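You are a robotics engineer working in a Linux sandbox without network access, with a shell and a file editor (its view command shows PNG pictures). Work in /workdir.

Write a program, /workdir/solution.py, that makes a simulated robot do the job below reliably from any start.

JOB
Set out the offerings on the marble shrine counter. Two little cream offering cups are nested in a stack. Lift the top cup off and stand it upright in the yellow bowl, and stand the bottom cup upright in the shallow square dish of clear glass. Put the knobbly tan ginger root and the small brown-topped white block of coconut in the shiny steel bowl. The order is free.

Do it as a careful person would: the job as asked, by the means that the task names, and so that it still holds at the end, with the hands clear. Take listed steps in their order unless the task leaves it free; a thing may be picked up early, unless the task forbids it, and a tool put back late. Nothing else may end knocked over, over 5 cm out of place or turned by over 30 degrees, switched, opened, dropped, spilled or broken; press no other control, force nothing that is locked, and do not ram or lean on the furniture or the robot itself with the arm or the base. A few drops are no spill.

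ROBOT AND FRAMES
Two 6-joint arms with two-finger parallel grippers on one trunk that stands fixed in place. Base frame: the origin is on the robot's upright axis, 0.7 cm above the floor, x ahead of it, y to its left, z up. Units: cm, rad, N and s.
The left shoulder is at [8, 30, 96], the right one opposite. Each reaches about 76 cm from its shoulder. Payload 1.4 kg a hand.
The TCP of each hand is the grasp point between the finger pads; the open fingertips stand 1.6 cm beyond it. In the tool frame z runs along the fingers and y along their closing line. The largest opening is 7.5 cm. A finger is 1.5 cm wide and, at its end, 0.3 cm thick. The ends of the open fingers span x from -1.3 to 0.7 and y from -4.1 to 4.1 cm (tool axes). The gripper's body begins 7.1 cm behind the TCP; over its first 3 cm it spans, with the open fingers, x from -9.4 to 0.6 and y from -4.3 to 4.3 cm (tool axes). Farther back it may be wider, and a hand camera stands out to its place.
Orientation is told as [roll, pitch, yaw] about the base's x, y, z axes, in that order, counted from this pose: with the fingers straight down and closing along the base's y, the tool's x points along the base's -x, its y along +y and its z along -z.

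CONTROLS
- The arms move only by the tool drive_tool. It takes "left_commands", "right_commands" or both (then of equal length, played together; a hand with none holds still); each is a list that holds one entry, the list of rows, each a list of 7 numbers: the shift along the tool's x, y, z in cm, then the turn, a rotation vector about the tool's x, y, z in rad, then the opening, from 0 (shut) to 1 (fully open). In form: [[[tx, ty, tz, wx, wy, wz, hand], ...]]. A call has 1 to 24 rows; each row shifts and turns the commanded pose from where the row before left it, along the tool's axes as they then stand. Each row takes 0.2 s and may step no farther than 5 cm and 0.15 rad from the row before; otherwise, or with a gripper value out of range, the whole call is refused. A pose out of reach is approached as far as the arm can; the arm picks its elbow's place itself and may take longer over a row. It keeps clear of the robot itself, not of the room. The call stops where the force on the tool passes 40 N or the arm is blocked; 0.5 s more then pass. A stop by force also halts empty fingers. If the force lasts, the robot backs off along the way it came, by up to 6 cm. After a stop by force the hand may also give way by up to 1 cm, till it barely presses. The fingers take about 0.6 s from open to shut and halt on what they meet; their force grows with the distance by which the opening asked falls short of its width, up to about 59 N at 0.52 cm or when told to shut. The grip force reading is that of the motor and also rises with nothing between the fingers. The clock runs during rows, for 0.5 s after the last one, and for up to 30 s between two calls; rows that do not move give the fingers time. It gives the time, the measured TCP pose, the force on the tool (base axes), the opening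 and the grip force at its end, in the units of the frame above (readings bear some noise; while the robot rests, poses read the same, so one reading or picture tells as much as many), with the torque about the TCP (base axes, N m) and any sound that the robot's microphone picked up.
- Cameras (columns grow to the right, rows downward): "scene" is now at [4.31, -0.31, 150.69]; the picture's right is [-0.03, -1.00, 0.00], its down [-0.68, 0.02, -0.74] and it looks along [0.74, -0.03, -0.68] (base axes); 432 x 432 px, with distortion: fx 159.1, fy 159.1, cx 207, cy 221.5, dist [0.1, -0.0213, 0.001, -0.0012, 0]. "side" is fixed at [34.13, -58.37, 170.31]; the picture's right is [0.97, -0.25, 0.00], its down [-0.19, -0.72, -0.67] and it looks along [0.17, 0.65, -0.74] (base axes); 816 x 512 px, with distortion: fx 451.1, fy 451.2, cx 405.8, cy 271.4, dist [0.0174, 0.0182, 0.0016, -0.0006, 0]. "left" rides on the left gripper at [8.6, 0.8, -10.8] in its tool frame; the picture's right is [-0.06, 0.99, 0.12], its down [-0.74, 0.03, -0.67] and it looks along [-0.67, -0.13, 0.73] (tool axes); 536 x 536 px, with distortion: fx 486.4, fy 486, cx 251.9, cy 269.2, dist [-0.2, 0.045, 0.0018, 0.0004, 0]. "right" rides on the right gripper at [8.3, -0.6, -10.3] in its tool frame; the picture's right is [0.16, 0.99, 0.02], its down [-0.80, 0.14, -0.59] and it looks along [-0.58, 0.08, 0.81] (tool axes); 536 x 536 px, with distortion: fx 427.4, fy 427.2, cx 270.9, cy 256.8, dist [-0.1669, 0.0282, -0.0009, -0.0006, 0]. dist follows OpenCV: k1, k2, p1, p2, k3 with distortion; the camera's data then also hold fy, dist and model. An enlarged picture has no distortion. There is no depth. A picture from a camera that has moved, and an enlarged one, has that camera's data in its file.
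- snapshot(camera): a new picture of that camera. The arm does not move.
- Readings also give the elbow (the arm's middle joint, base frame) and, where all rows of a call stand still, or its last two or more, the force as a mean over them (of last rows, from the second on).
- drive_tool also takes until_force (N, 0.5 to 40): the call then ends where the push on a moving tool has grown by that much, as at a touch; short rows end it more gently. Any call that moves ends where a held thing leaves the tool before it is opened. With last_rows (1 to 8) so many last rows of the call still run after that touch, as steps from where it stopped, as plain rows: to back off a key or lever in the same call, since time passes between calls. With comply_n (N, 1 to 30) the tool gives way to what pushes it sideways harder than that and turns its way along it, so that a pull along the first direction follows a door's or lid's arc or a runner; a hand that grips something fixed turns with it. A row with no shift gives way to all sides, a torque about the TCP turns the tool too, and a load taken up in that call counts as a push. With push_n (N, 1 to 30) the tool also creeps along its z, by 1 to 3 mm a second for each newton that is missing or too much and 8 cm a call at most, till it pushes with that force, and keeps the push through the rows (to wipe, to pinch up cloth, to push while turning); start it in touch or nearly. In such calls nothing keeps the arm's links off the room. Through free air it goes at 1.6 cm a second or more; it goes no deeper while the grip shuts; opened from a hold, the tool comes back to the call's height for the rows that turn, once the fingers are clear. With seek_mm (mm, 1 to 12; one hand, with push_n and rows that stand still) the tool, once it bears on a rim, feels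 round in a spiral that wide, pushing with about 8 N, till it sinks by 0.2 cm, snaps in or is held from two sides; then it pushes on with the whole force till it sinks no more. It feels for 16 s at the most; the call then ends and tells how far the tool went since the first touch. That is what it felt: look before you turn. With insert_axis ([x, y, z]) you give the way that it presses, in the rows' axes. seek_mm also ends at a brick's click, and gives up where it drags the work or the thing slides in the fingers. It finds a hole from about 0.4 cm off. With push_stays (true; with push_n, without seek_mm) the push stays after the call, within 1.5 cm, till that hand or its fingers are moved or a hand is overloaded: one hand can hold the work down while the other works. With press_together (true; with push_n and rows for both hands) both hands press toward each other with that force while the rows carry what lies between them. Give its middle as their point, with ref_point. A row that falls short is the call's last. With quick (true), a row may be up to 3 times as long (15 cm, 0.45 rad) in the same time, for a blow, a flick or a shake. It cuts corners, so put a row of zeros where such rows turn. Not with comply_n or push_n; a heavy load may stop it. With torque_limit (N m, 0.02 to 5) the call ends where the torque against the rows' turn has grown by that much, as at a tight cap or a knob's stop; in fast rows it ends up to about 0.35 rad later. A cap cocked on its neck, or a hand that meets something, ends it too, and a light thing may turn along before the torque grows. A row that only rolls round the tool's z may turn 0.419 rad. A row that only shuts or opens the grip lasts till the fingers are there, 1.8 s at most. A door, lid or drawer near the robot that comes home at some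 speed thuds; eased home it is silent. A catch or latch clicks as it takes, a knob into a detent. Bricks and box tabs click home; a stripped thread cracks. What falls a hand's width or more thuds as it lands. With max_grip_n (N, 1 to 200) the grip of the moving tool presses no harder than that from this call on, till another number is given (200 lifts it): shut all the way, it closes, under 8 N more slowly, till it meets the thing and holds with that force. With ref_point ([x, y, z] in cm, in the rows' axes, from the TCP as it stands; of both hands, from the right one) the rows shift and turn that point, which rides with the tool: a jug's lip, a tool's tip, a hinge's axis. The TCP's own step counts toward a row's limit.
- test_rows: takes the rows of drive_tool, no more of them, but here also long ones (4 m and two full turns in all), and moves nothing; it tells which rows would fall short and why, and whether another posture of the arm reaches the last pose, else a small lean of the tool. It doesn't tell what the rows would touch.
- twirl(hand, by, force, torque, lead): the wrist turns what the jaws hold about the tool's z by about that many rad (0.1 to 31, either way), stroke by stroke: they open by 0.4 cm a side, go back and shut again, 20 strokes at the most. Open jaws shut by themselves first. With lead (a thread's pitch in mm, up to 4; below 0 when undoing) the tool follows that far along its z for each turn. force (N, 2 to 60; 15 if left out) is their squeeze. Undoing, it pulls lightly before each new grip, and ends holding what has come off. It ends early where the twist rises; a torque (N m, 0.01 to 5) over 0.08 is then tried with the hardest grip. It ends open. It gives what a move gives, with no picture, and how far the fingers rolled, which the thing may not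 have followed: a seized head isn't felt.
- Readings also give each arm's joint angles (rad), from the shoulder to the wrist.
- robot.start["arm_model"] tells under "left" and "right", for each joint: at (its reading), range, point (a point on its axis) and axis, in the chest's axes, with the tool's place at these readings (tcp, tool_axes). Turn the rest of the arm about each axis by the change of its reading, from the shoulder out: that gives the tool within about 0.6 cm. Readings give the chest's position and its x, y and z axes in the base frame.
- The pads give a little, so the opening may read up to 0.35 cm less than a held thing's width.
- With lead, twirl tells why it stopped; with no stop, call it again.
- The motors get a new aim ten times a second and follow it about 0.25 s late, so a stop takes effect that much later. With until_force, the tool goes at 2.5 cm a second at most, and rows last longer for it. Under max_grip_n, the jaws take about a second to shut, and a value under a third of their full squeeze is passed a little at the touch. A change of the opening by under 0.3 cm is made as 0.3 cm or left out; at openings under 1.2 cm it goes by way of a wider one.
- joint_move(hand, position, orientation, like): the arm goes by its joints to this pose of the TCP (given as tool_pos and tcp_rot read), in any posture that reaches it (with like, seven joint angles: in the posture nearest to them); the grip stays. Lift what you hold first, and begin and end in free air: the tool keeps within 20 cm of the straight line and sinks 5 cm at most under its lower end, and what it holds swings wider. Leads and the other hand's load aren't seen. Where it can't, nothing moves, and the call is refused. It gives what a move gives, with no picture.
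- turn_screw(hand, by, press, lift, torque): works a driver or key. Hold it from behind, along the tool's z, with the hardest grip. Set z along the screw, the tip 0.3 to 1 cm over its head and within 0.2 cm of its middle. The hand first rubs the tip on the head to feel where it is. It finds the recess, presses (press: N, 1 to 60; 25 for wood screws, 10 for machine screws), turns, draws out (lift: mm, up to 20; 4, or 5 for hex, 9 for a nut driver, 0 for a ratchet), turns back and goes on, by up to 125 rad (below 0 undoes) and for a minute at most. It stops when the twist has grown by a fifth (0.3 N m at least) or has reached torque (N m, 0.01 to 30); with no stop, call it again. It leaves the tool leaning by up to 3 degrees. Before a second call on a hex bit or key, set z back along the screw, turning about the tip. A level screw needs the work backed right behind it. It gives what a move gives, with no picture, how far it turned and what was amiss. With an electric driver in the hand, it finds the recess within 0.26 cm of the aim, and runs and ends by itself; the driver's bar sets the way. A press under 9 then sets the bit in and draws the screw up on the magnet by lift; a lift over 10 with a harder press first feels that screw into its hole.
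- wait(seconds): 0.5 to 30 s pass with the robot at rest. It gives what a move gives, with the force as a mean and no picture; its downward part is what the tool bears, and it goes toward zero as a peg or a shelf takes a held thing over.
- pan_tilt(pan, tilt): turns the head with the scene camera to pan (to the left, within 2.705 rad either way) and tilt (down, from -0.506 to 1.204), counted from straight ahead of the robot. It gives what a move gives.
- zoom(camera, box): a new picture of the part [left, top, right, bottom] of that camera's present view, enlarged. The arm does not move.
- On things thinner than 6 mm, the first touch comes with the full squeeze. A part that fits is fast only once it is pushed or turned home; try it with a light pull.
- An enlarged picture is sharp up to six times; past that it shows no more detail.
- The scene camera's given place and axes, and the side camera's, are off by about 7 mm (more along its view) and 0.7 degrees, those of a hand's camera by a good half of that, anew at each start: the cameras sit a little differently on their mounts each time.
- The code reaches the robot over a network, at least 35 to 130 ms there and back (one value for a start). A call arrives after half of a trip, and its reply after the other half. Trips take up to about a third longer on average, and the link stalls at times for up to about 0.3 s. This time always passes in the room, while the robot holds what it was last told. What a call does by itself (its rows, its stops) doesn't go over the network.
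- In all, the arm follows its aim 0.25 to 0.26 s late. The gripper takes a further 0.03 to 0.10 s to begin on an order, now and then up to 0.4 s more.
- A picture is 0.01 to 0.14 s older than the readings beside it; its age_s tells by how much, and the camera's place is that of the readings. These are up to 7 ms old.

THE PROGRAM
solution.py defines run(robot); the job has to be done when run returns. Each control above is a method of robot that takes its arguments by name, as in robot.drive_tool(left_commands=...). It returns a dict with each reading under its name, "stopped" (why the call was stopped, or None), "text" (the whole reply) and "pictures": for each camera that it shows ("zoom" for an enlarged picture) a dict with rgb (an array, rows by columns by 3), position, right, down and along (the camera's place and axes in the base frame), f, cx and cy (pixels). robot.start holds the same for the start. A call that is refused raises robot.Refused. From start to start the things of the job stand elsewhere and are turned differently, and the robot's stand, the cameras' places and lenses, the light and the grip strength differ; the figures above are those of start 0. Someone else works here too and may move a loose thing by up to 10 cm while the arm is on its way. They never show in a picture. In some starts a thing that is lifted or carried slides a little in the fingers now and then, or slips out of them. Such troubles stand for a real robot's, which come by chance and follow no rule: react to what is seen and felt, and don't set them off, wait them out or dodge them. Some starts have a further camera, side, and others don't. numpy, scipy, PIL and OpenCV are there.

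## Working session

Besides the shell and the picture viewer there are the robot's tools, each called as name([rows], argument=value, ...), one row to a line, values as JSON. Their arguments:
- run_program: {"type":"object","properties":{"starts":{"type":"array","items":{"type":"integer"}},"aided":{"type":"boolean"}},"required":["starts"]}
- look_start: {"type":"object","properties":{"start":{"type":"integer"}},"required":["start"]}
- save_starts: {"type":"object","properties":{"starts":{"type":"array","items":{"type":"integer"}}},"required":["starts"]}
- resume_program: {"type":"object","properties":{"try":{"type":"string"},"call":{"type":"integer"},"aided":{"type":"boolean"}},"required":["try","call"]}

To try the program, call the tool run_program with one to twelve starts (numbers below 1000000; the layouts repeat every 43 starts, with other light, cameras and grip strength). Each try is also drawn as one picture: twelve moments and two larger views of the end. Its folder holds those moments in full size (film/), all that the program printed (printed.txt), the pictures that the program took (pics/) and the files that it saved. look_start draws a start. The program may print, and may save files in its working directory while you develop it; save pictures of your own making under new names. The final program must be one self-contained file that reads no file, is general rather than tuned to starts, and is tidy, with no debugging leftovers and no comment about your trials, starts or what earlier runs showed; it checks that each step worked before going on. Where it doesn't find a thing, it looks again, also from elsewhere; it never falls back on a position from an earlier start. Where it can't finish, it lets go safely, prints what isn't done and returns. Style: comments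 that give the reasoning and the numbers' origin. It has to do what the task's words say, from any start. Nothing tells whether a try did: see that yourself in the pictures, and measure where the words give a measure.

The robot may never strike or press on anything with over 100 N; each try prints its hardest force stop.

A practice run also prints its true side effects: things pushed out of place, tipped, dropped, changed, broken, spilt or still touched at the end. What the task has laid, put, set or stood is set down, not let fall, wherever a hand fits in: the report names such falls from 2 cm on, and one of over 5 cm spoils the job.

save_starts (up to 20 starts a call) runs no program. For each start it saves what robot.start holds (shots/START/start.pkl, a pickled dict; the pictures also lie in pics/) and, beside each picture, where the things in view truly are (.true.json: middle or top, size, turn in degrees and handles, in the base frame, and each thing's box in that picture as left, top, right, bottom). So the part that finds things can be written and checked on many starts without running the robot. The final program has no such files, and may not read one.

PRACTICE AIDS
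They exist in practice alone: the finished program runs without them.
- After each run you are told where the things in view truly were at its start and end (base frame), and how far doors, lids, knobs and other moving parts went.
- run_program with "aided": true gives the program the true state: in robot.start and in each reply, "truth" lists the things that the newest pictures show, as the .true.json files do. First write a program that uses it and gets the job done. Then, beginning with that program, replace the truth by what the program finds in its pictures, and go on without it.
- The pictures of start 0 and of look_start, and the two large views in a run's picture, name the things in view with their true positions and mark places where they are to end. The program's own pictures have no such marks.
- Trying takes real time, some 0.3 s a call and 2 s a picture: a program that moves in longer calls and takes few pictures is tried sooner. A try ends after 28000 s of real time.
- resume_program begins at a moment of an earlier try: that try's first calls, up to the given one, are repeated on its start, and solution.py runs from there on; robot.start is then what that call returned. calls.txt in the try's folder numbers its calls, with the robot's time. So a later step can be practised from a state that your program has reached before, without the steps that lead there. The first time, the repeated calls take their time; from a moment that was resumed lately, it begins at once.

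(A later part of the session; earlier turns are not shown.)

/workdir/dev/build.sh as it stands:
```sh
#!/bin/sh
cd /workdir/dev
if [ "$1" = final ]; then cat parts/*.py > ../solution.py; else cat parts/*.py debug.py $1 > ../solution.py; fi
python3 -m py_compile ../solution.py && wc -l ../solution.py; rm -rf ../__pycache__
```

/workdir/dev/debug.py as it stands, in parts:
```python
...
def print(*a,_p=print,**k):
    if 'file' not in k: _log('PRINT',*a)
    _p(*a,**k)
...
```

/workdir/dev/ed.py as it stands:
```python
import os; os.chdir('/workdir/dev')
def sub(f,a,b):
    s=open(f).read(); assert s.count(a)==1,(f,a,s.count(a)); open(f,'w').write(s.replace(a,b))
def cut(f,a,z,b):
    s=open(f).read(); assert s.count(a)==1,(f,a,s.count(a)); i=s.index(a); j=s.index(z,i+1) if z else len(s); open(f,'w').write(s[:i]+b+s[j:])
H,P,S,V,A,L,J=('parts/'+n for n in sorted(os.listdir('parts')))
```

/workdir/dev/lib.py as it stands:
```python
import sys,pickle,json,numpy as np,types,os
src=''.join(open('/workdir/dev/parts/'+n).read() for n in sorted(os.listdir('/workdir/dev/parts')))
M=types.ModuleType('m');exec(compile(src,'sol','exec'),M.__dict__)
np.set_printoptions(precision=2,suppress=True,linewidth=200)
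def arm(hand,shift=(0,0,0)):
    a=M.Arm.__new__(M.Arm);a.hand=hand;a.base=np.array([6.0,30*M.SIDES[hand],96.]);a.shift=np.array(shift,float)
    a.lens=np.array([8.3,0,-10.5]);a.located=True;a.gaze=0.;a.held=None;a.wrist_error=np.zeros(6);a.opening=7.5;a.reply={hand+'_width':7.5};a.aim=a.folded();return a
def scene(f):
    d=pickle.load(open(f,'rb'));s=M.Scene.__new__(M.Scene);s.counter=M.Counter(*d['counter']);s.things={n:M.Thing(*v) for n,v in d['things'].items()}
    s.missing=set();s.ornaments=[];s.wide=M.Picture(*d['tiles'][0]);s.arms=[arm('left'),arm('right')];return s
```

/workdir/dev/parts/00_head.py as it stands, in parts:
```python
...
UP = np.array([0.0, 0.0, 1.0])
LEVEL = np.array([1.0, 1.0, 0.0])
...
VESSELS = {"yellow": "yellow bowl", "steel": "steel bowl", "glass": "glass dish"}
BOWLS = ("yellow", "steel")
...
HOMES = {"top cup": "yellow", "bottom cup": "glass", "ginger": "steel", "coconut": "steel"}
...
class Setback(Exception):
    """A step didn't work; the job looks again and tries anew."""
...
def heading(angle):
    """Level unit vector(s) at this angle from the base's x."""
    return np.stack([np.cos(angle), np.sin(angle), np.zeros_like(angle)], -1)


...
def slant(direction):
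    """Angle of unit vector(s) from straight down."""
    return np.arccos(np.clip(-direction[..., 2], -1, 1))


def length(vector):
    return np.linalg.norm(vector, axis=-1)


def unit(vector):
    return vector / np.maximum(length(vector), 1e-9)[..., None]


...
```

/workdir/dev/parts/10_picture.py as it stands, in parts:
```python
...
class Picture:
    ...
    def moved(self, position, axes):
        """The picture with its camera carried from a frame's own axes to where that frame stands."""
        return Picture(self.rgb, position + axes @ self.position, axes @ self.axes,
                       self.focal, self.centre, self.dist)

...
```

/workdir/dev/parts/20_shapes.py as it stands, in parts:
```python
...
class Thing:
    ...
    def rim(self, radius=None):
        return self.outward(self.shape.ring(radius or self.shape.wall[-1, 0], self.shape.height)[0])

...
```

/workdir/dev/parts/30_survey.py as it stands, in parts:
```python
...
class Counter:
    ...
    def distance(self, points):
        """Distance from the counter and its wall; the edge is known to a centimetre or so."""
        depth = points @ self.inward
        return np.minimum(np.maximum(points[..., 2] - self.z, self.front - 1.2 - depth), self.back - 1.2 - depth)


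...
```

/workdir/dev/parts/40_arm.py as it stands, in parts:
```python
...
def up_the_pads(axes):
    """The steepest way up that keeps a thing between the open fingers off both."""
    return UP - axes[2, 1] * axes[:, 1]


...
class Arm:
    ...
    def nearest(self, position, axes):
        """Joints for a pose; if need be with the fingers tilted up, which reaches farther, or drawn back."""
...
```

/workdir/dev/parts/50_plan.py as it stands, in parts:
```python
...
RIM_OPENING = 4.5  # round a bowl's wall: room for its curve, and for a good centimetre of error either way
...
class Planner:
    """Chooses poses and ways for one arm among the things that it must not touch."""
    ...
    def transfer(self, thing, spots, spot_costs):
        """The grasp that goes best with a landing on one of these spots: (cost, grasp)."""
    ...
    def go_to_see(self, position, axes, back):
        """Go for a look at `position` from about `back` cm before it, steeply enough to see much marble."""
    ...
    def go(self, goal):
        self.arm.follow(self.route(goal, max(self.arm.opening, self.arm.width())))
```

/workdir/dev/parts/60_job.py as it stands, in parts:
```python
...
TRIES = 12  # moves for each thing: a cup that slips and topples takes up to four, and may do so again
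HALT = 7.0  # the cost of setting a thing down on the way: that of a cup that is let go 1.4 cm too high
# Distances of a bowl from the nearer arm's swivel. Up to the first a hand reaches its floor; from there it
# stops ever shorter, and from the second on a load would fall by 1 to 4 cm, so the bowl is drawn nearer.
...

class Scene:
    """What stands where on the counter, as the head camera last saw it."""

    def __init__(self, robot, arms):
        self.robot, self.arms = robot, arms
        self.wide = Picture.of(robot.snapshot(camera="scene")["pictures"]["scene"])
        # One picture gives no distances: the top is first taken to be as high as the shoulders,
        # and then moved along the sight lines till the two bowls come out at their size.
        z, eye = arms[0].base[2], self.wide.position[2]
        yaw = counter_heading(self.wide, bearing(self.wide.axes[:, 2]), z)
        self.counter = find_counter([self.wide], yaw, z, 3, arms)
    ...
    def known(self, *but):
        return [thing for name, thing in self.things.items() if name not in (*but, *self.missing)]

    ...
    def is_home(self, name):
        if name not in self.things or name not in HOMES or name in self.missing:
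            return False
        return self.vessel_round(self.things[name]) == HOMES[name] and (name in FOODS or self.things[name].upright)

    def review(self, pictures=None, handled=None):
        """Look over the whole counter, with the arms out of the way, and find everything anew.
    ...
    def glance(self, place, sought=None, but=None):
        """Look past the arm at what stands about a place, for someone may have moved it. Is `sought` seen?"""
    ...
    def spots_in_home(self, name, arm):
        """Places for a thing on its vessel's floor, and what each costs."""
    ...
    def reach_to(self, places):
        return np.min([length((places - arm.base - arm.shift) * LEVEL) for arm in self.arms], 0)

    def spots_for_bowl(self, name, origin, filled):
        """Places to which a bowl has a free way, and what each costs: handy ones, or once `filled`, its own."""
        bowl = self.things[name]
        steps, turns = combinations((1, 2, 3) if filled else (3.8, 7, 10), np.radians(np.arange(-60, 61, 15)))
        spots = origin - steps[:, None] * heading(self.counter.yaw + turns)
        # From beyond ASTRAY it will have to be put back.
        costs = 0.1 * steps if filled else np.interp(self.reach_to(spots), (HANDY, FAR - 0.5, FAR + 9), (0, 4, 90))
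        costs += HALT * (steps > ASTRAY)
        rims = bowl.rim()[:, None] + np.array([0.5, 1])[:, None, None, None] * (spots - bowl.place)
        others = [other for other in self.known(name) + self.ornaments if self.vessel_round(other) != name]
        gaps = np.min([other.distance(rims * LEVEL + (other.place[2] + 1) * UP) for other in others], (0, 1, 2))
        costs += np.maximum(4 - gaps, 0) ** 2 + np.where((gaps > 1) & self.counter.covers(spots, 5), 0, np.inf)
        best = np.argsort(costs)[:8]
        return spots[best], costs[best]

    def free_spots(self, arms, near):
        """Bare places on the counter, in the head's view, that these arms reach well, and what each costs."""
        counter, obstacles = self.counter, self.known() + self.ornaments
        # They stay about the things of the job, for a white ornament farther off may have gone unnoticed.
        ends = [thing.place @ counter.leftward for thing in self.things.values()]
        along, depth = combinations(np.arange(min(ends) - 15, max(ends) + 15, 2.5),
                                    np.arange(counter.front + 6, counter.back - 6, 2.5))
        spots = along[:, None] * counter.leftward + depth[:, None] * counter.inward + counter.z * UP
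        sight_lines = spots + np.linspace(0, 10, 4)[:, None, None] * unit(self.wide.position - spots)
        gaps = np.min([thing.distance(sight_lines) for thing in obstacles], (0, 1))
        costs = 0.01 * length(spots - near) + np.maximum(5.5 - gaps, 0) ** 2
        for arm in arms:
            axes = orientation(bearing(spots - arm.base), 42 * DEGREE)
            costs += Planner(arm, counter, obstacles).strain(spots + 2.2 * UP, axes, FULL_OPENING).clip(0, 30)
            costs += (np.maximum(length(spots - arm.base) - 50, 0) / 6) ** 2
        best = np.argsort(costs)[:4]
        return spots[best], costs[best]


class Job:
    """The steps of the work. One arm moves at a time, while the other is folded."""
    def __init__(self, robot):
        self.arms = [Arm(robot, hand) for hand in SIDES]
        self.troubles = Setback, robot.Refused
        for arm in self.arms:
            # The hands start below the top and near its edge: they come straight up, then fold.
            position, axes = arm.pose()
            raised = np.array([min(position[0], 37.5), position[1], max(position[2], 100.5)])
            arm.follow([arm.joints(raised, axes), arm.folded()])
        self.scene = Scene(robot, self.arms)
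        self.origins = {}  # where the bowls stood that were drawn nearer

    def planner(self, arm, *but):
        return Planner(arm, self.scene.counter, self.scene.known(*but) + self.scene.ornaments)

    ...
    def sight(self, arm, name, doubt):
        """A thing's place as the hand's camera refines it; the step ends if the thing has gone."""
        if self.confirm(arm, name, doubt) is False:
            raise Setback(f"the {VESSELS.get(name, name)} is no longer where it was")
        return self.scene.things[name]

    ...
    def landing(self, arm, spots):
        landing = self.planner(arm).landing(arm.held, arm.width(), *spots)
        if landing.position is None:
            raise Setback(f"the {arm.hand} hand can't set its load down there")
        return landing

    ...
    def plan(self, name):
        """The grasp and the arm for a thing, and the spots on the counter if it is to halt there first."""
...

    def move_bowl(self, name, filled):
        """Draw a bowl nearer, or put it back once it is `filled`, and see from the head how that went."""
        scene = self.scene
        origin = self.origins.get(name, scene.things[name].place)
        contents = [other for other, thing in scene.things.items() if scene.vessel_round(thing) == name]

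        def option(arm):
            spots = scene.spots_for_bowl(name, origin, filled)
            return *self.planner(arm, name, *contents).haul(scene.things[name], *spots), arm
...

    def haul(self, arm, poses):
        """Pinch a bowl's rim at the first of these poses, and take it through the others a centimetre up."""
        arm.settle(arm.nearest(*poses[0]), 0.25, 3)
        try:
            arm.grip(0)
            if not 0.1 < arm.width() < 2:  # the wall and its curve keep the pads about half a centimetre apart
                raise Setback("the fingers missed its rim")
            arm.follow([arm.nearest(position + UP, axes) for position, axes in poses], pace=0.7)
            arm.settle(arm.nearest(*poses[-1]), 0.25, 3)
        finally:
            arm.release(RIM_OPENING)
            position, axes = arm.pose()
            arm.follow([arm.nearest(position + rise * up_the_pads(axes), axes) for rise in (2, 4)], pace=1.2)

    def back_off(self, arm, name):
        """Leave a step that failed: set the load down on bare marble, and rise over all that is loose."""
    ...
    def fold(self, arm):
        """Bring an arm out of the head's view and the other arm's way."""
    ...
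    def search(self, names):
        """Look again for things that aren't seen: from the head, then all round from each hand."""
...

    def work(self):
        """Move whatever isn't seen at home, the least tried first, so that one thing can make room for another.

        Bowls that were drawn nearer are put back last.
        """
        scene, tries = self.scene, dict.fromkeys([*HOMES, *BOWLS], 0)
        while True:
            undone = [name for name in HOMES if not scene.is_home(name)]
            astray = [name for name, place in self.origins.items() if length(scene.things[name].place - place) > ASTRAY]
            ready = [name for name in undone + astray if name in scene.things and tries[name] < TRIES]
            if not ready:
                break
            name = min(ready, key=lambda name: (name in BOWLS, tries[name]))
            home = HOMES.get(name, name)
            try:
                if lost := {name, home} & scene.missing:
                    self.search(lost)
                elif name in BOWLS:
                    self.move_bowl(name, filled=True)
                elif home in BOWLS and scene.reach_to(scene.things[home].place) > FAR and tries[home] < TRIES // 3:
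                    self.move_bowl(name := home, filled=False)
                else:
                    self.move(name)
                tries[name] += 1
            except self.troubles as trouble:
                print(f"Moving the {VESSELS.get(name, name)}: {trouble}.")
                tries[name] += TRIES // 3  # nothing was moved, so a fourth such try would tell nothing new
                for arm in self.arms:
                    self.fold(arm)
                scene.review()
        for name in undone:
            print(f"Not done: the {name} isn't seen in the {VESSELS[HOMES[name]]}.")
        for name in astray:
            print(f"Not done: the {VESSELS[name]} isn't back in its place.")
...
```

run_program(starts=[42,85,128,171,214,257], aided=true)

```text
start 42: the program ran to its end; ended at 408 s after 287 calls; force stops 0; side effects: none; picture: runs/077_start42/film.png
truly, at the start (base frame, cm): offering cup middle [57.0, 7.0, 98.0], turned -176.0 degrees; yellow dish middle [75.4, 1.0, 98.1], turned -87.0 degrees; offering cup middle [57.0, 7.0, 96.9], turned -176.0 degrees; glass ashtray middle [58.1, -22.0, 96.3], turned -134.0 degrees; fresh ginger root middle [61.1, 41.8, 96.2], turned 95.0 degrees; weighing bowl middle [59.7, 25.9, 97.8], turned 121.0 degrees; dried coconut piece middle [52.3, 40.4, 95.9], turned -170.0 degrees; pagoda ornament middle [72.9, -14.8, 110.1], turned -129.0 degrees; pagoda ornament middle [78.0, -45.3, 113.9], turned 174.0 degrees; pagoda ornament middle [71.5, 41.9, 107.2], turned 173.0 degrees; incense bowl middle [57.2, 64.6, 99.6], turned -178.0 degrees
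truly, at the end (base frame, cm): offering cup middle [73.9, 2.9, 97.3], turned -160.0 degrees; yellow dish middle [73.2, 2.7, 98.1], turned -67.0 degrees; offering cup middle [57.6, -22.1, 97.7], turned 147.0 degrees; glass ashtray middle [58.1, -22.0, 96.3], turned -134.0 degrees; fresh ginger root middle [58.0, 24.8, 96.6], turned 104.0 degrees; weighing bowl middle [59.7, 25.9, 97.8], turned 121.0 degrees; dried coconut piece middle [61.0, 26.7, 96.8], turned -154.0 degrees

start 85: the program ran to its end; ended at 402 s after 279 calls; force stops 0; side effects: none; picture: runs/077_start85/film.png
truly, at the start (base frame, cm): offering cup middle [57.0, 7.0, 98.0], turned -176.0 degrees; yellow dish middle [75.4, 1.0, 98.1], turned -87.0 degrees; offering cup middle [57.0, 7.0, 96.9], turned -176.0 degrees; glass ashtray middle [58.1, -22.0, 96.3], turned -134.0 degrees; fresh ginger root middle [61.1, 41.8, 96.2], turned 95.0 degrees; weighing bowl middle [59.7, 25.9, 97.8], turned 121.0 degrees; dried coconut piece middle [52.3, 40.4, 95.9], turned -170.0 degrees; pagoda ornament middle [72.9, -14.8, 110.1], turned -129.0 degrees; pagoda ornament middle [78.0, -45.3, 113.9], turned 174.0 degrees; pagoda ornament middle [71.5, 41.9, 107.2], turned 173.0 degrees
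truly, at the end (base frame, cm): offering cup middle [75.8, 3.0, 97.3], turned -174.0 degrees; yellow dish middle [74.6, 2.7, 98.1], turned -95.0 degrees; offering cup middle [58.9, -22.3, 97.7], turned 156.0 degrees; glass ashtray middle [58.1, -22.0, 96.3], turned -134.0 degrees; fresh ginger root middle [59.7, 24.9, 96.6], turned 77.0 degrees; weighing bowl middle [59.7, 26.0, 97.8], turned 121.0 degrees; dried coconut piece middle [60.0, 28.0, 97.5], turned -98.0 degrees

start 128: the program ran to its end; ended at 382 s after 264 calls; force stops 0; side effects: none; picture: runs/077_start128/film.png
truly, at the start (base frame, cm): offering cup middle [57.0, 7.0, 98.0], turned -176.0 degrees; yellow dish middle [75.4, 1.0, 98.1], turned -87.0 degrees; offering cup middle [57.0, 7.0, 96.9], turned -176.0 degrees; glass ashtray middle [58.1, -22.0, 96.3], turned -134.0 degrees; fresh ginger root middle [61.1, 41.8, 96.2], turned 95.0 degrees; weighing bowl middle [59.7, 25.9, 97.8], turned 121.0 degrees; dried coconut piece middle [52.3, 40.4, 95.9], turned -170.0 degrees; pagoda ornament middle [72.9, -14.8, 110.1], turned -129.0 degrees; pagoda ornament middle [78.0, -45.3, 113.9], turned 174.0 degrees; pagoda ornament middle [71.5, 41.9, 107.2], turned 173.0 degrees; incense bowl middle [57.2, 64.6, 99.6], turned -178.0 degrees
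truly, at the end (base frame, cm): offering cup middle [74.9, 3.1, 97.3], turned -169.0 degrees; yellow dish middle [74.2, 2.9, 98.1], turned -82.0 degrees; offering cup middle [58.1, -22.0, 97.7], turned 158.0 degrees; glass ashtray middle [58.1, -22.0, 96.3], turned -134.0 degrees; fresh ginger root middle [59.2, 25.8, 96.6], turned 67.0 degrees; weighing bowl middle [59.7, 25.8, 97.8], turned 120.0 degrees; dried coconut piece middle [60.9, 24.1, 97.7], turned 134.0 degrees

start 171: the program ran to its end; ended at 453 s after 315 calls; force stops 0; side effects: none; picture: runs/077_start171/film.png
truly, at the start (base frame, cm): offering cup middle [57.0, 7.0, 98.0], turned -176.0 degrees; yellow dish middle [75.4, 1.0, 98.1], turned -87.0 degrees; offering cup middle [57.0, 7.0, 96.9], turned -176.0 degrees; glass ashtray middle [58.1, -22.0, 96.3], turned -134.0 degrees; fresh ginger root middle [61.1, 41.8, 96.2], turned 95.0 degrees; weighing bowl middle [59.7, 25.9, 97.8], turned 121.0 degrees; dried coconut piece middle [52.3, 40.4, 95.9], turned -170.0 degrees; pagoda ornament middle [72.9, -14.8, 110.1], turned -129.0 degrees; pagoda ornament middle [78.0, -45.3, 113.9], turned 174.0 degrees; pagoda ornament middle [71.5, 41.9, 107.2], turned 173.0 degrees; incense bowl middle [57.2, 64.6, 99.6], turned -178.0 degrees
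truly, at the end (base frame, cm): offering cup middle [73.3, 3.3, 97.3], turned 174.0 degrees; yellow dish middle [73.2, 3.1, 98.1], turned -98.0 degrees; offering cup middle [58.4, -22.2, 97.7], turned 145.0 degrees; glass ashtray middle [58.1, -22.0, 96.3], turned -134.0 degrees; fresh ginger root middle [58.7, 26.1, 96.6], turned 80.0 degrees; weighing bowl middle [59.7, 25.6, 97.8], turned 119.0 degrees; dried coconut piece middle [60.8, 24.1, 97.5], turned 154.0 degrees
Moving the bottom cup: the bottom cup is no longer where it was.

start 214: the program ran to its end; ended at 619 s after 356 calls; force stops 0; side effects: offering cup tipped; picture: runs/077_start214/film.png
truly, at the start (base frame, cm): offering cup middle [57.0, 7.0, 98.0], turned -176.0 degrees; yellow dish middle [75.4, 1.0, 98.1], turned -87.0 degrees; offering cup middle [57.0, 7.0, 96.9], turned -176.0 degrees; glass ashtray middle [58.1, -22.0, 96.3], turned -134.0 degrees; fresh ginger root middle [61.1, 41.8, 96.2], turned 95.0 degrees; weighing bowl middle [59.7, 25.9, 97.8], turned 121.0 degrees; dried coconut piece middle [52.3, 40.4, 95.9], turned -170.0 degrees; pagoda ornament middle [72.9, -14.8, 110.1], turned -129.0 degrees; pagoda ornament middle [78.0, -45.3, 113.9], turned 174.0 degrees; pagoda ornament middle [71.5, 41.9, 107.2], turned 173.0 degrees
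truly, at the end (base frame, cm): offering cup middle [74.3, 2.7, 97.3], turned -148.0 degrees; yellow dish middle [74.8, 1.1, 98.1], turned -100.0 degrees; offering cup middle [59.6, -21.9, 97.7], turned 155.0 degrees; glass ashtray middle [58.1, -22.0, 96.3], turned -134.0 degrees; fresh ginger root middle [54.9, 18.0, 96.6], turned 111.0 degrees; weighing bowl middle [56.8, 18.9, 97.8], turned 121.0 degrees; dried coconut piece middle [57.9, 19.7, 96.9], turned -154.0 degrees
Moving the top cup: there is no way to take the top cup.
Moving the top cup: there is no way to take the top cup.
Moving the top cup: there is no way to take the top cup.
Not done: the top cup isn't seen in the yellow bowl.

start 257: the program ran to its end; ended at 461 s after 288 calls; force stops 0; side effects: none; picture: runs/077_start257/film.png
truly, at the start (base frame, cm): offering cup middle [57.0, 7.0, 98.0], turned -176.0 degrees; yellow dish middle [75.4, 1.0, 98.1], turned -87.0 degrees; offering cup middle [57.0, 7.0, 96.9], turned -176.0 degrees; glass ashtray middle [58.1, -22.0, 96.3], turned -134.0 degrees; fresh ginger root middle [61.1, 41.8, 96.2], turned 95.0 degrees; weighing bowl middle [59.7, 25.9, 97.8], turned 121.0 degrees; dried coconut piece middle [52.3, 40.4, 95.9], turned -170.0 degrees; pagoda ornament middle [72.9, -14.8, 110.1], turned -129.0 degrees; pagoda ornament middle [78.0, -45.3, 113.9], turned 174.0 degrees; pagoda ornament middle [71.5, 41.9, 107.2], turned 173.0 degrees; incense bowl middle [57.2, 64.6, 99.6], turned -178.0 degrees
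truly, at the end (base frame, cm): offering cup middle [74.0, 2.3, 97.3], turned -163.0 degrees; yellow dish middle [72.8, 2.6, 98.1], turned -73.0 degrees; offering cup middle [58.0, -22.3, 97.7], turned 163.0 degrees; glass ashtray middle [58.1, -22.0, 96.3], turned -134.0 degrees; fresh ginger root middle [58.1, 24.8, 96.6], turned 116.0 degrees; weighing bowl middle [59.6, 25.9, 97.8], turned 121.0 degrees; dried coconut piece middle [60.5, 26.6, 96.3], turned 127.0 degrees
Moving the bottom cup: the bottom cup is no longer where it was.
```

```bash
cd /workdir/runs; grep -v " part \|truth \|settle\|transfer\|look\|glance" 077_start214/log.txt | cut -c1-150; for s in 42 85 128 171 257; do echo == $s; grep "HAUL\|PRINT" 077_start$s/log.txt | cut -c1-150; done
```

```text
  9   10.4 survey z 94.6 49-85 |yel 75.4,0.5 1.59 |ste 59.2,25.3 1.36 |gla 58.7,-22.9 1.40 |gin 60.7,41.1 1.49 |coc 51.8,39.5 1.31 |top 56.9,6.5 1.54 
 11   40.7   confirm yellow 0.72 [ 0.14 -0.04 -0.12]
 13   46.0 HAUL left yellow step [-10.21  -0.91  -0.09] rolls [47, 41, 35, 29, 23, 29, 23] ([75.4, 1.0, 98.1], -87, 0) reach 75.93
 16   51.8 TRUTH moved yellow [75.4, 1.0, 98.1] [76.6, 0.1, 99.4]
 18   51.8    haul 0.00 0.25 [70.5  -1.68 99.57] ([76.6, 0.1, 99.4], -99, 24) [(57.0, 7.0, 98.0, 0)]
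 18   51.8   grip 0.00 -> 0.25 33.00
 19   57.4 TRUTH moved yellow [76.6, 0.1, 99.4] [69.9, -1.1, 98.3]
 20   60.8 TRUTH moved yellow [69.9, -1.1, 98.3] [65.9, -1.3, 98.2]
 22   60.8    haul 0.00 0.25 [ 60.78  -2.64 100.4 ] ([65.9, -1.3, 98.2], -101, 2) [(57.0, 7.0, 98.0, 0)]
 25   62.1    haul 0.00 0.25 [ 60.95  -2.75 100.33] ([66.1, -1.5, 98.3], -101, 3) [(57.0, 7.0, 98.0, 0)]
 26   63.1 TRUTH moved yellow [66.1, -1.5, 98.3] [65.7, -1.4, 98.3]
 28   63.1    haul 0.00 0.25 [ 60.48  -2.66 100.36] ([65.7, -1.4, 98.3], -101, 3) [(57.0, 7.0, 98.0, 0)]
 31   64.3    haul 0.05 0.25 [ 60.46  -2.69 100.37] ([65.7, -1.4, 98.3], -101, 3) [(57.0, 7.0, 98.0, 0)]
 34   66.1    haul 0.37 0.37 [ 60.38  -2.75 100.29] ([65.5, -1.3, 98.3], -98, 4) [(57.0, 7.0, 98.0, 0)]
 37   67.3    haul 0.70 0.78 [ 60.39  -2.75 100.29] ([65.5, -1.4, 98.2], -99, 2) [(57.0, 7.0, 98.0, 0)]
 52   81.7 survey |yel 65.5,-1.8 1.44 |ste 59.2,25.3 1.38 |gla 58.7,-22.9 1.38 |gin 60.8,41.1 1.54 |coc 51.8,39.5 1.33 |top 56.9,6.5 1.53 1.6s
 54   89.0   confirm top cup 0.62 [-0.09 -0.12  0.07]
 57   92.6   confirm top cup 0.63 [-0.09 -0.05  0.07]
 60   95.4   confirm top cup 0.52 [0.09 0.11 0.01]
 61   97.7   grip 0.00 -> 4.53 26.70
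 62   97.7   DEPTH 0.89 lift -0.01 score 0.49 True
 76  116.6   landing 3.28 yaw 25 tilt 57 fall 0.20 total 0.27 0.0s
 78  119.1   confirm yellow 0.68 [-0.03 -0.32 -0.04]
 80  121.4   confirm yellow 0.66 [0.02 0.28 0.16]
 80  121.4   landing 3.16 yaw 25 tilt 57 fall 0.20 total 0.27 0.0s
 87  127.7   touch [ 0.01 -0.01 -0.02] [(65.8, -1.2, 97.6, 3), (56.8, 6.8, 96.9, 0)]
 99  139.9 survey |yel 65.4,-1.8 1.57 |ste 59.2,25.3 1.38 |gla 58.8,-22.9 1.41 |gin 60.8,41.1 1.54 |coc 51.8,39.5 1.33 |top 65.5,-1.7 1.53H |bot 56.8,
101  149.4   confirm bottom cup 0.51 [-0.16 -0.16  0.06]
104  152.7   confirm bottom cup 0.57 [-0.01  0.05  0.05]
107  155.9   confirm bottom cup 0.80 [ 0.17  0.09 -0.  ]
108  158.1   grip 0.00 -> 4.43 26.10
110  159.7   landing 0.03 yaw 8 tilt 50 fall 0.00 total 0.01 0.0s
112  164.2   confirm glass 0.50 [0.06 0.19 0.09]
114  166.0   confirm glass 0.54 [ 0.1  -0.11  0.09]
114  166.0   landing 0.03 yaw 8 tilt 50 fall 0.00 total 0.01 0.0s
125  174.8   touch [ 0.33  0.08 -0.18] [(66.0, -1.2, 97.3, 0), (59.2, -22.0, 97.9, 9)]
137  186.0 survey |yel 65.4,-1.8 1.58 |ste 59.2,25.3 1.38 |gla 58.8,-22.9 1.20 |gin 60.8,41.1 1.55 |coc 51.8,39.5 1.33 |top 65.5,-1.7 1.52H |bot 59.8,
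138  202.2 TRUTH moved steel [59.7, 25.9, 97.8] [56.8, 18.9, 97.8]
140  203.0   confirm ginger 0.88 [-0.04  0.01  0.  ]
143  207.0   confirm ginger 0.88 [-0.06 -0.01  0.02]
146  209.9   confirm ginger 0.66 [-0.01  0.02  0.01]
147  212.3   grip 0.00 -> 5.83 26.10
149  214.1   landing 3.22 yaw -13 tilt 30 fall 0.40 total 0.37 0.3s
151  217.9   confirm steel 0.50 [ 0.33 -0.04 -0.23]
153  219.8   confirm steel 0.42 [-0.13  0.05 -0.21]
153  219.8   landing 2.95 yaw -13 tilt 30 fall 0.40 total 0.37 0.3s
170  237.2 survey |yel 65.4,-1.8 1.58 |ste 56.4,18.4 1.33 |gla 58.8,-22.9 1.20 |gin 56.7,18.2 0.94H |coc 51.8,39.5 1.34 |top 65.5,-1.7 1.53H |bot 59.8
172  267.9   confirm coconut 0.71 [ 0.08  0.07 -0.03]
175  274.5   confirm coconut 0.74 [ 0.05  0.01 -0.03]
178  277.1   confirm coconut 0.54 [0.01 0.02 0.02]
179  279.7   grip 0.00 -> 2.82 25.60
181  281.3   landing 3.52 yaw -13 tilt 24 fall 0.00 total 1.57 0.1s
183  284.5   confirm steel 0.46 [ 0.25  0.04 -0.13]
185  286.3   confirm steel 0.40 [-0.01 -0.07 -0.15]
185  286.3   landing 3.55 yaw 17 tilt 42 fall 0.00 total 2.12 0.1s
201  305.6 survey |yel 65.4,-1.8 1.57 |ste 56.5,18.4 1.31 |gla 58.8,-22.9 1.20 |gin 56.7,18.2 0.94H |coc 58.1,19.6 0.70H |top 65.5,-1.7 1.52H |bot 59.
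203  340.4   confirm yellow 0.71 [ 0.06 -0.01 -0.04]
205  344.7 HAUL left yellow step [7.67 4.27 0.02] rolls [23, 23, 23, 23, 29, 29] ([65.4, -1.3, 98.1], -99, 0) reach 66.46
210  350.1    haul 0.00 0.78 [ 61.46  -5.55 100.18] ([65.2, -1.4, 98.1], -97, 0) [(65.7, -1.3, 97.3, 0)]
210  350.1   grip 0.00 -> 0.78 41.70
211  354.9 TRUTH moved yellow [65.2, -1.4, 98.1] [73.7, 3.5, 98.4]
213  354.9    haul 0.00 0.74 [ 68.98  -1.31 100.64] ([73.7, 3.5, 98.4], -98, 6) [(73.7, 2.8, 97.5, 81)]
214  356.2 TRUTH moved yellow [73.7, 3.5, 98.4] [74.0, 3.3, 98.5]
216  356.2    haul 0.00 0.74 [ 69.39  -1.24 100.49] ([74.0, 3.3, 98.5], -98, 7) [(74.0, 2.7, 97.6, 82)]
219  357.2    haul 0.00 0.74 [ 69.24  -1.4  100.37] ([73.9, 3.4, 98.5], -98, 7) [(73.9, 2.7, 97.6, 83)]
222  358.4    haul 0.54 0.74 [ 69.24  -1.41 100.4 ] ([73.9, 3.4, 98.5], -98, 7) [(73.9, 2.7, 97.6, 83)]
225  360.1    haul 0.86 0.90 [ 69.    -1.23 100.06] ([73.6, 3.3, 98.6], -98, 9) [(73.7, 2.6, 97.7, 84)]
228  361.4    haul 1.19 1.18 [ 69.04  -1.15 100.03] ([73.6, 3.4, 98.5], -97, 6) [(73.6, 2.7, 97.6, 82)]
243  376.9 survey |yel 73.6,3.0 1.52 |ste 56.5,18.4 1.33 |gla 58.8,-22.9 1.20 |gin 56.7,18.2 0.94H |coc 58.1,19.6 0.70H |top 74.5,3.4 1.44 L75/-133 |b
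245  412.6   confirm yellow 0.68 [ 0.26 -0.07 -0.13]
247  417.5 HAUL left yellow step [-8.36 -0.74 -0.04] rolls [35, 29, 23, 23, 23, 23] ([73.7, 3.5, 98.1], -97, 0) reach 73.81
251  424.3 TRUTH moved yellow [73.7, 3.5, 98.1] [74.5, 3.0, 98.5]
253  424.3    haul 0.00 0.37 [ 70.12  -1.31 100.72] ([74.5, 3.0, 98.5], -108, 7) [(74.0, 2.6, 97.6, 83)]
253  424.3   grip 0.00 -> 0.37 32.20
254  429.7 TRUTH moved yellow [74.5, 3.0, 98.5] [65.7, 1.8, 98.2]
256  429.7    haul 0.00 0.37 [ 61.85  -1.82 101.  ] ([65.7, 1.8, 98.2], -109, 2) [(65.0, 1.4, 97.4, 74)]
259  430.9    haul 0.00 0.34 [ 62.02  -1.93 100.78] ([65.9, 1.8, 98.3], -108, 3) [(65.3, 1.3, 97.4, 76)]
262  432.0    haul 0.00 0.34 [ 62.03  -1.93 100.75] ([65.9, 1.8, 98.3], -108, 3) [(65.3, 1.3, 97.4, 76)]
265  433.0    haul 0.00 0.34 [ 62.    -1.95 100.74] ([65.9, 1.8, 98.3], -108, 3) [(65.3, 1.3, 97.4, 77)]
268  434.0    haul 0.00 0.34 [ 62.03  -1.94 100.71] ([65.9, 1.8, 98.3], -108, 3) [(65.3, 1.3, 97.4, 77)]
271  435.2    haul 0.14 0.34 [ 62.02  -1.94 100.72] ([65.9, 1.8, 98.3], -108, 4) [(65.3, 1.3, 97.4, 77)]
272  437.0 TRUTH moved yellow [65.9, 1.8, 98.3] [65.7, 2.1, 98.4]
274  437.0    haul 0.46 0.56 [ 61.92  -1.88 100.41] ([65.7, 2.1, 98.4], -102, 5) [(65.2, 2.0, 97.5, 79)]
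277  438.2    haul 0.79 0.74 [ 61.89  -1.88 100.36] ([65.5, 2.1, 98.3], -102, 3) [(65.0, 2.0, 97.4, 78)]
292  452.8 survey |yel 65.4,1.6 1.55 |ste 56.5,18.4 1.34 |gla 58.8,-22.9 1.19 |gin 56.7,18.2 0.94H |coc 58.1,19.6 0.70H |top 65.5,3.0 1.46 L75/-120 |b
292  452.8 PRINT Moving the top cup: there is no way to take the top cup.
300  485.5 survey |yel 65.4,1.6 1.57 |ste 56.5,18.4 1.31 |gla 58.8,-22.9 1.21 |gin 56.7,18.2 0.94H |coc 58.1,19.6 0.70H |top 65.5,3.0 1.45 L75/-120 |b
300  485.5 PRINT Moving the top cup: there is no way to take the top cup.
308  515.3 survey |yel 65.4,1.6 1.57 |ste 56.5,18.4 1.33 |gla 58.8,-22.9 1.20 |gin 56.7,18.2 0.94H |coc 58.1,19.6 0.70H |top 65.5,3.0 1.46 L75/-120 |b
308  515.3 PRINT Moving the top cup: there is no way to take the top cup.
316  545.3 survey |yel 65.4,1.6 1.56 |ste 56.5,18.5 1.32 |gla 58.8,-22.9 1.20 |gin 56.7,18.2 0.94H |coc 58.1,19.6 0.70H |top 65.5,3.0 1.45 L75/-120 |b
318  578.5   confirm yellow 0.70 [ 0.12 -0.05 -0.08]
320  584.2 HAUL left yellow step [8.32 0.12 0.06] rolls [-23, -23, -23, -23, -29, -41] ([65.5, 2.1, 98.1], -102, 0) reach 67.31
324  589.1    haul 0.00 0.25 [ 64.58   6.97 100.58] ([65.6, 2.0, 98.2], -101, 1) [(65.0, 1.9, 97.3, 75)]
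324  589.1   grip 0.00 -> 0.25 33.20
325  594.7 TRUTH moved yellow [65.6, 2.0, 98.2] [73.7, 2.1, 98.8]
326  596.1 TRUTH moved yellow [73.7, 2.1, 98.8] [74.3, 2.0, 99.1]
328  596.1    haul 0.00 0.25 [ 72.63   7.11 100.52] ([74.3, 2.0, 99.1], -101, 17) [(73.8, 1.7, 98.3, 62)]
329  597.3 TRUTH moved yellow [74.3, 2.0, 99.1] [74.7, 1.9, 99.1]
331  597.3    haul 0.00 0.25 [ 73.06   7.17 100.24] ([74.7, 1.9, 99.1], -102, 18) [(74.3, 3.2, 97.7, 57)]
334  598.6    haul 0.05 0.25 [ 73.06   7.18 100.22] ([74.7, 1.9, 99.1], -102, 18) [(74.3, 3.2, 97.7, 57)]
337  599.7    haul 0.37 0.31 [ 73.06   7.16 100.24] ([74.7, 1.9, 99.1], -102, 18) [(74.3, 3.2, 97.7, 57)]
340  600.9    haul 0.70 0.65 [ 73.06   7.14 100.24] ([74.7, 1.8, 99.0], -101, 17) [(74.3, 3.1, 97.7, 59)]
356  617.9 survey |yel 74.8,0.7 1.43 |ste 56.5,18.4 1.33 |gla 58.8,-22.9 1.19 |gin 56.7,18.2 0.94H |coc 58.1,19.6 0.70H |top 74.1,3.8 1.24 L75/-95 |bo
356  617.9 PRINT Not done: the top cup isn't seen in the yellow bowl.
356  617.9 end cpu 311.95 rss 506
== 42
 13   42.9 HAUL left yellow step [-7.8   6.03 -0.06] rolls [41, 29, 23, 23, 23, 23] ([75.4, 1.0, 98.1], -87, 0) reach 75.97
240  372.0 HAUL left yellow step [ 6.98 -4.76  0.04] rolls [23, 23, 23, 23, 23, 35] ([66.6, 6.7, 98.1], -77, 0) reach 66.05
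== 85
 13   48.2 HAUL left yellow step [-7.64  6.45 -0.08] rolls [47, 41, 29, 23, 23, 23] ([75.4, 1.0, 98.1], -87, 0) reach 76.01
240  369.3 HAUL left yellow step [ 6.54 -4.12  0.02] rolls [29, 29, 29, 29, 35] ([67.4, 6.4, 98.1], -96, 0) reach 67.16
== 128
 13   48.7 HAUL left yellow step [-7.61  6.41 -0.09] rolls [47, 35, 23, 23, 23, 23] ([75.4, 1.0, 98.1], -87, 0) reach 76.18
228  350.6 HAUL left yellow step [ 6.5  -4.91  0.04] rolls [23, 23, 23, 23, 29, 35] ([67.2, 6.9, 98.1], -88, 0) reach 66.78
== 171
 13   48.1 HAUL left yellow step [-10.23  -0.61  -0.09] rolls [47, 35, 29, 29, 23, 23, 23] ([75.4, 1.0, 98.1], -87, 0) reach 75.78
157  194.2 PRINT Moving the bottom cup: the bottom cup is no longer where it was.
277  421.3 HAUL left yellow step [8.72 3.83 0.02] rolls [23, 23, 23, 23, 29, 29] ([64.3, -1.0, 98.1], -100, 0) reach 65.72
== 257
 13   53.1 HAUL left yellow step [-7.68  6.2  -0.06] rolls [41, 29, 23, 23, 23, 23] ([75.4, 1.0, 98.1], -87, 0) reach 75.77
121  171.5 PRINT Moving the bottom cup: the bottom cup is no longer where it was.
243  424.0 HAUL left yellow step [ 6.52 -4.39  0.02] rolls [23, 23, 23, 23, 29] ([66.9, 6.2, 98.1], -84, 0) reach 66.48
```

```bash
cd /workdir/dev; cat > t18.py <<'EOF'
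from lib import *
D=M.DEGREE
s=scene('/workdir/runs/076_start194/tiles012.pkl');a=s.arms[0];a.shift=np.zeros(3)
b0=s.things['steel']
for r in np.arange(62,74,1.5):
  u=M.unit((b0.place-a.base)*M.LEVEL);s.things['steel']=b0.moved((a.base-b0.place)*M.LEVEL+r*u)
  for n in M.FOODS:
    th=s.things[n].moved(np.array([-3,15,0.]))
    p=M.Planner(a,s.counter,s.known('ginger','coconut'));sp=s.spots_in_home(n,a)
    c,g=p.transfer(th,*sp)
    if g: l=p.landing(g.held,g.width,*sp);print(r,n,round(c,1),'grasp',round(g.cost,1),'fall',round(l.fall,1),'total',round((l.position+l.axes@g.held.middle-l.spot)[2]-g.held.shape.height/2,1),'tilt',round(M.slant(l.axes[:,2])/D))
    else: print(r,None)
EOF
python3 t18.py; cd ../runs; grep -l "let fall\|fell" */*.txt | head -3
```

```text
62.0 ginger 3.2 grasp 0.7 fall 0.2 total 0.5 tilt 48
62.0 coconut 3.7 grasp 1.2 fall 0.0 total 0.6 tilt 48
63.5 ginger 3.8 grasp 0.6 fall 0.6 total 1.5 tilt 54
63.5 coconut 4.1 grasp 1.2 fall 0.0 total 1.5 tilt 54
65.0 ginger 4.5 grasp 0.6 fall 0.0 total 1.4 tilt 57
65.0 coconut 4.8 grasp 1.2 fall 0.4 total 1.8 tilt 57
66.5 ginger 5.2 grasp 0.6 fall 1.2 total 2.0 tilt 60
66.5 coconut 5.5 grasp 1.2 fall 0.6 total 2.0 tilt 60
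68.0 ginger 5.3 grasp 0.6 fall 0.2 total 0.9 tilt 57
68.0 coconut 5.6 grasp 1.1 fall 0.6 total 1.7 tilt 57
69.5 ginger 5.8 grasp 0.6 fall 0.0 total 2.2 tilt 60
69.5 coconut 6.0 grasp 1.1 fall 0.6 total 1.7 tilt 57
71.0 ginger 6.3 grasp 0.6 fall 0.0 total 2.2 tilt 60
71.0 coconut 6.9 grasp 1.1 fall 0.8 total 1.9 tilt 60
72.5 ginger 7.4 grasp 0.6 fall 0.0 total 2.2 tilt 63
72.5 coconut 8.8 grasp 1.1 fall 1.0 total 2.1 tilt 63
```

```bash
cd /workdir/dev; cp -r parts old/parts_run077; cat > /tmp/e.py <<'EOF'
from ed import *
cut(J,"# Distances of a bowl from the nearer","\n\nclass Scene",'''# A hand reaches a bowl's floor up to 66 cm from its arm's swivel. From there it stops ever shorter, at FAR
# by 1.6 cm and soon after by 4, so a bowl that stands farther off is drawn nearer.
FAR = 73.0
ASTRAY = 4.3  # a bowl has to end within 5 cm of its place; this allows for errors of sight and a nudge
''')
cut(J,"    def spots_for_bowl","    def free_spots",'''    def spots_for_bowl(self, name, origin, step):
        """Places for a bowl `step` cm before its origin, and what each costs: they are to be near and roomy."""
        bowl = self.things[name]
        spots = origin - step * heading(self.counter.yaw + np.radians(np.arange(-60, 61, 15)))
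        rims = (bowl.rim()[:, None] + spots - bowl.place) * LEVEL + (self.counter.z + 1) * UP
        gaps = np.min([other.distance(rims) for other in self.known(name) + self.ornaments], (0, 1))
        return spots, 2 * self.reach_to(spots) + np.maximum(4 - gaps, 0) ** 2

''')
cut(J,"    def move_bowl","    def haul",'''    def draw_bowl(self, name):
        """Draw a bowl nearer, yet not out of its place. The pinch shifts it by up to a centimetre."""
        origin = self.scene.things[name].place
        for step in (3.3, 2.3, 1.3):
            self.move_bowl(name, self.scene.spots_for_bowl(name, origin, step))
            if name not in self.drawn or length(self.scene.things[name].place - origin) < ASTRAY:
                break

    def move_bowl(self, name, spots):
        """Take a bowl by its rim to one of these spots, and see from the head how that went."""
        def option(arm):
            return *self.planner(arm, name).haul(self.scene.things[name], *spots), arm

        _, poses, arm = min(map(option, self.arms), key=lambda plan: plan[0])
        if not poses:
            raise Setback("no hand gets at its rim")
        try:
            arm.opening = RIM_OPENING
            self.planner(arm).go_to_see(poses[0][0] + 4 * UP, poses[0][1], 15)  # from here it can point down
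            bowl = self.sight(arm, name, 0.35)
            poses = option(arm)[1]  # only now is the hand's error known
            if not poses:
                raise Setback(f"the {arm.hand} hand doesn't get at its rim")
            self.planner(arm).go(arm.nearest(poses[0][0] + 4 * up_the_pads(poses[0][1]), poses[0][1]))
            self.scene.glance(bowl.place)
            if length(self.scene.things[name].place - bowl.place) > 1.5:
                raise Setback("it is no longer where it was")
            self.haul(arm, poses)
            self.drawn.add(name)
        except self.troubles as trouble:
            print(f"Moving the {VESSELS[name]}: {trouble}.")
            self.back_off(arm, name)
        self.fold(arm)
        self.scene.review()

''')
sub(J,"        self.origins = {}  # where the bowls stood that were drawn nearer\n","        self.drawn = set()  # bowls that were drawn nearer, and may come no farther\n")
cut(J,"    def work","\n\ndef run",'''    def work(self):
        """Move whatever isn't seen at home, the least tried first, so that one thing can make room for another."""
        scene, tries = self.scene, dict.fromkeys([*HOMES, *BOWLS], 0)
        while ready := [name for name in HOMES
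                        if name in scene.things and not scene.is_home(name) and tries[name] < TRIES]:
            name = min(ready, key=tries.get)
            home = HOMES[name]
            movable = home in BOWLS and home not in self.drawn and tries[home] < TRIES // 3
            try:
                if lost := {name, home} & scene.missing:
                    self.search(lost)
                elif movable and scene.reach_to(scene.things[home].place) > FAR:
                    self.draw_bowl(name := home)
                else:
                    self.move(name)
                tries[name] += 1
            except self.troubles as trouble:
                print(f"Moving the {VESSELS.get(name, name)}: {trouble}.")
                tries[name] += TRIES // 3  # nothing was moved, so a fourth such try would tell nothing new
                for arm in self.arms:
                    self.fold(arm)
                scene.review()
        for name, home in HOMES.items():
            if not scene.is_home(name):
                print(f"Not done: the {name} isn't seen in the {VESSELS[home]}.")
''')
EOF
PYTHONPATH=. python3 /tmp/e.py; sed -n '/def work/,$p' old/parts_run072/60_job.py
cat > x15.py <<'EOF'
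FAR=70.5
def _run(robot):
    job=Job(robot);mv=job.move
    def move(name):
        if name!='top cup':
            if job.scene.is_home('top cup'): raise StopIteration
            return
        mv(name)
    job.move=move
    try: job.work()
    except StopIteration: pass
EOF
sh build.sh x15.py
```

```text
    def work(self):
        """Move whatever isn't seen at home, the least tried first, so that one thing can make room for another."""
        scene, tries = self.scene, dict.fromkeys(HOMES, 0)
        while True:
            undone = [name for name in HOMES if not scene.is_home(name)]
            ready = [name for name in undone if name in scene.things and tries[name] < TRIES]
            if not ready:
                break
            name = min(ready, key=tries.get)
            try:
                if lost := {name, HOMES[name]} & scene.missing:
                    self.search(lost)
                else:
                    self.move(name)
                tries[name] += 1
            except self.troubles as trouble:
                print(f"Moving the {name}: {trouble}.")
                tries[name] += TRIES // 3  # nothing was moved, so a fourth such try would tell nothing new
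                for arm in self.arms:
                    self.fold(arm)
                scene.review()
        for name in undone:
            print(f"Not done: the {name} isn't seen in the {VESSELS[HOMES[name]]}.")


def run(robot):
    try:
        job = Job(robot)
    except (Setback, robot.Refused) as trouble:
        print(f"Nothing is done, for the counter couldn't be looked over: {trouble}.")
    else:
        job.work()
1990 ../solution.py
```

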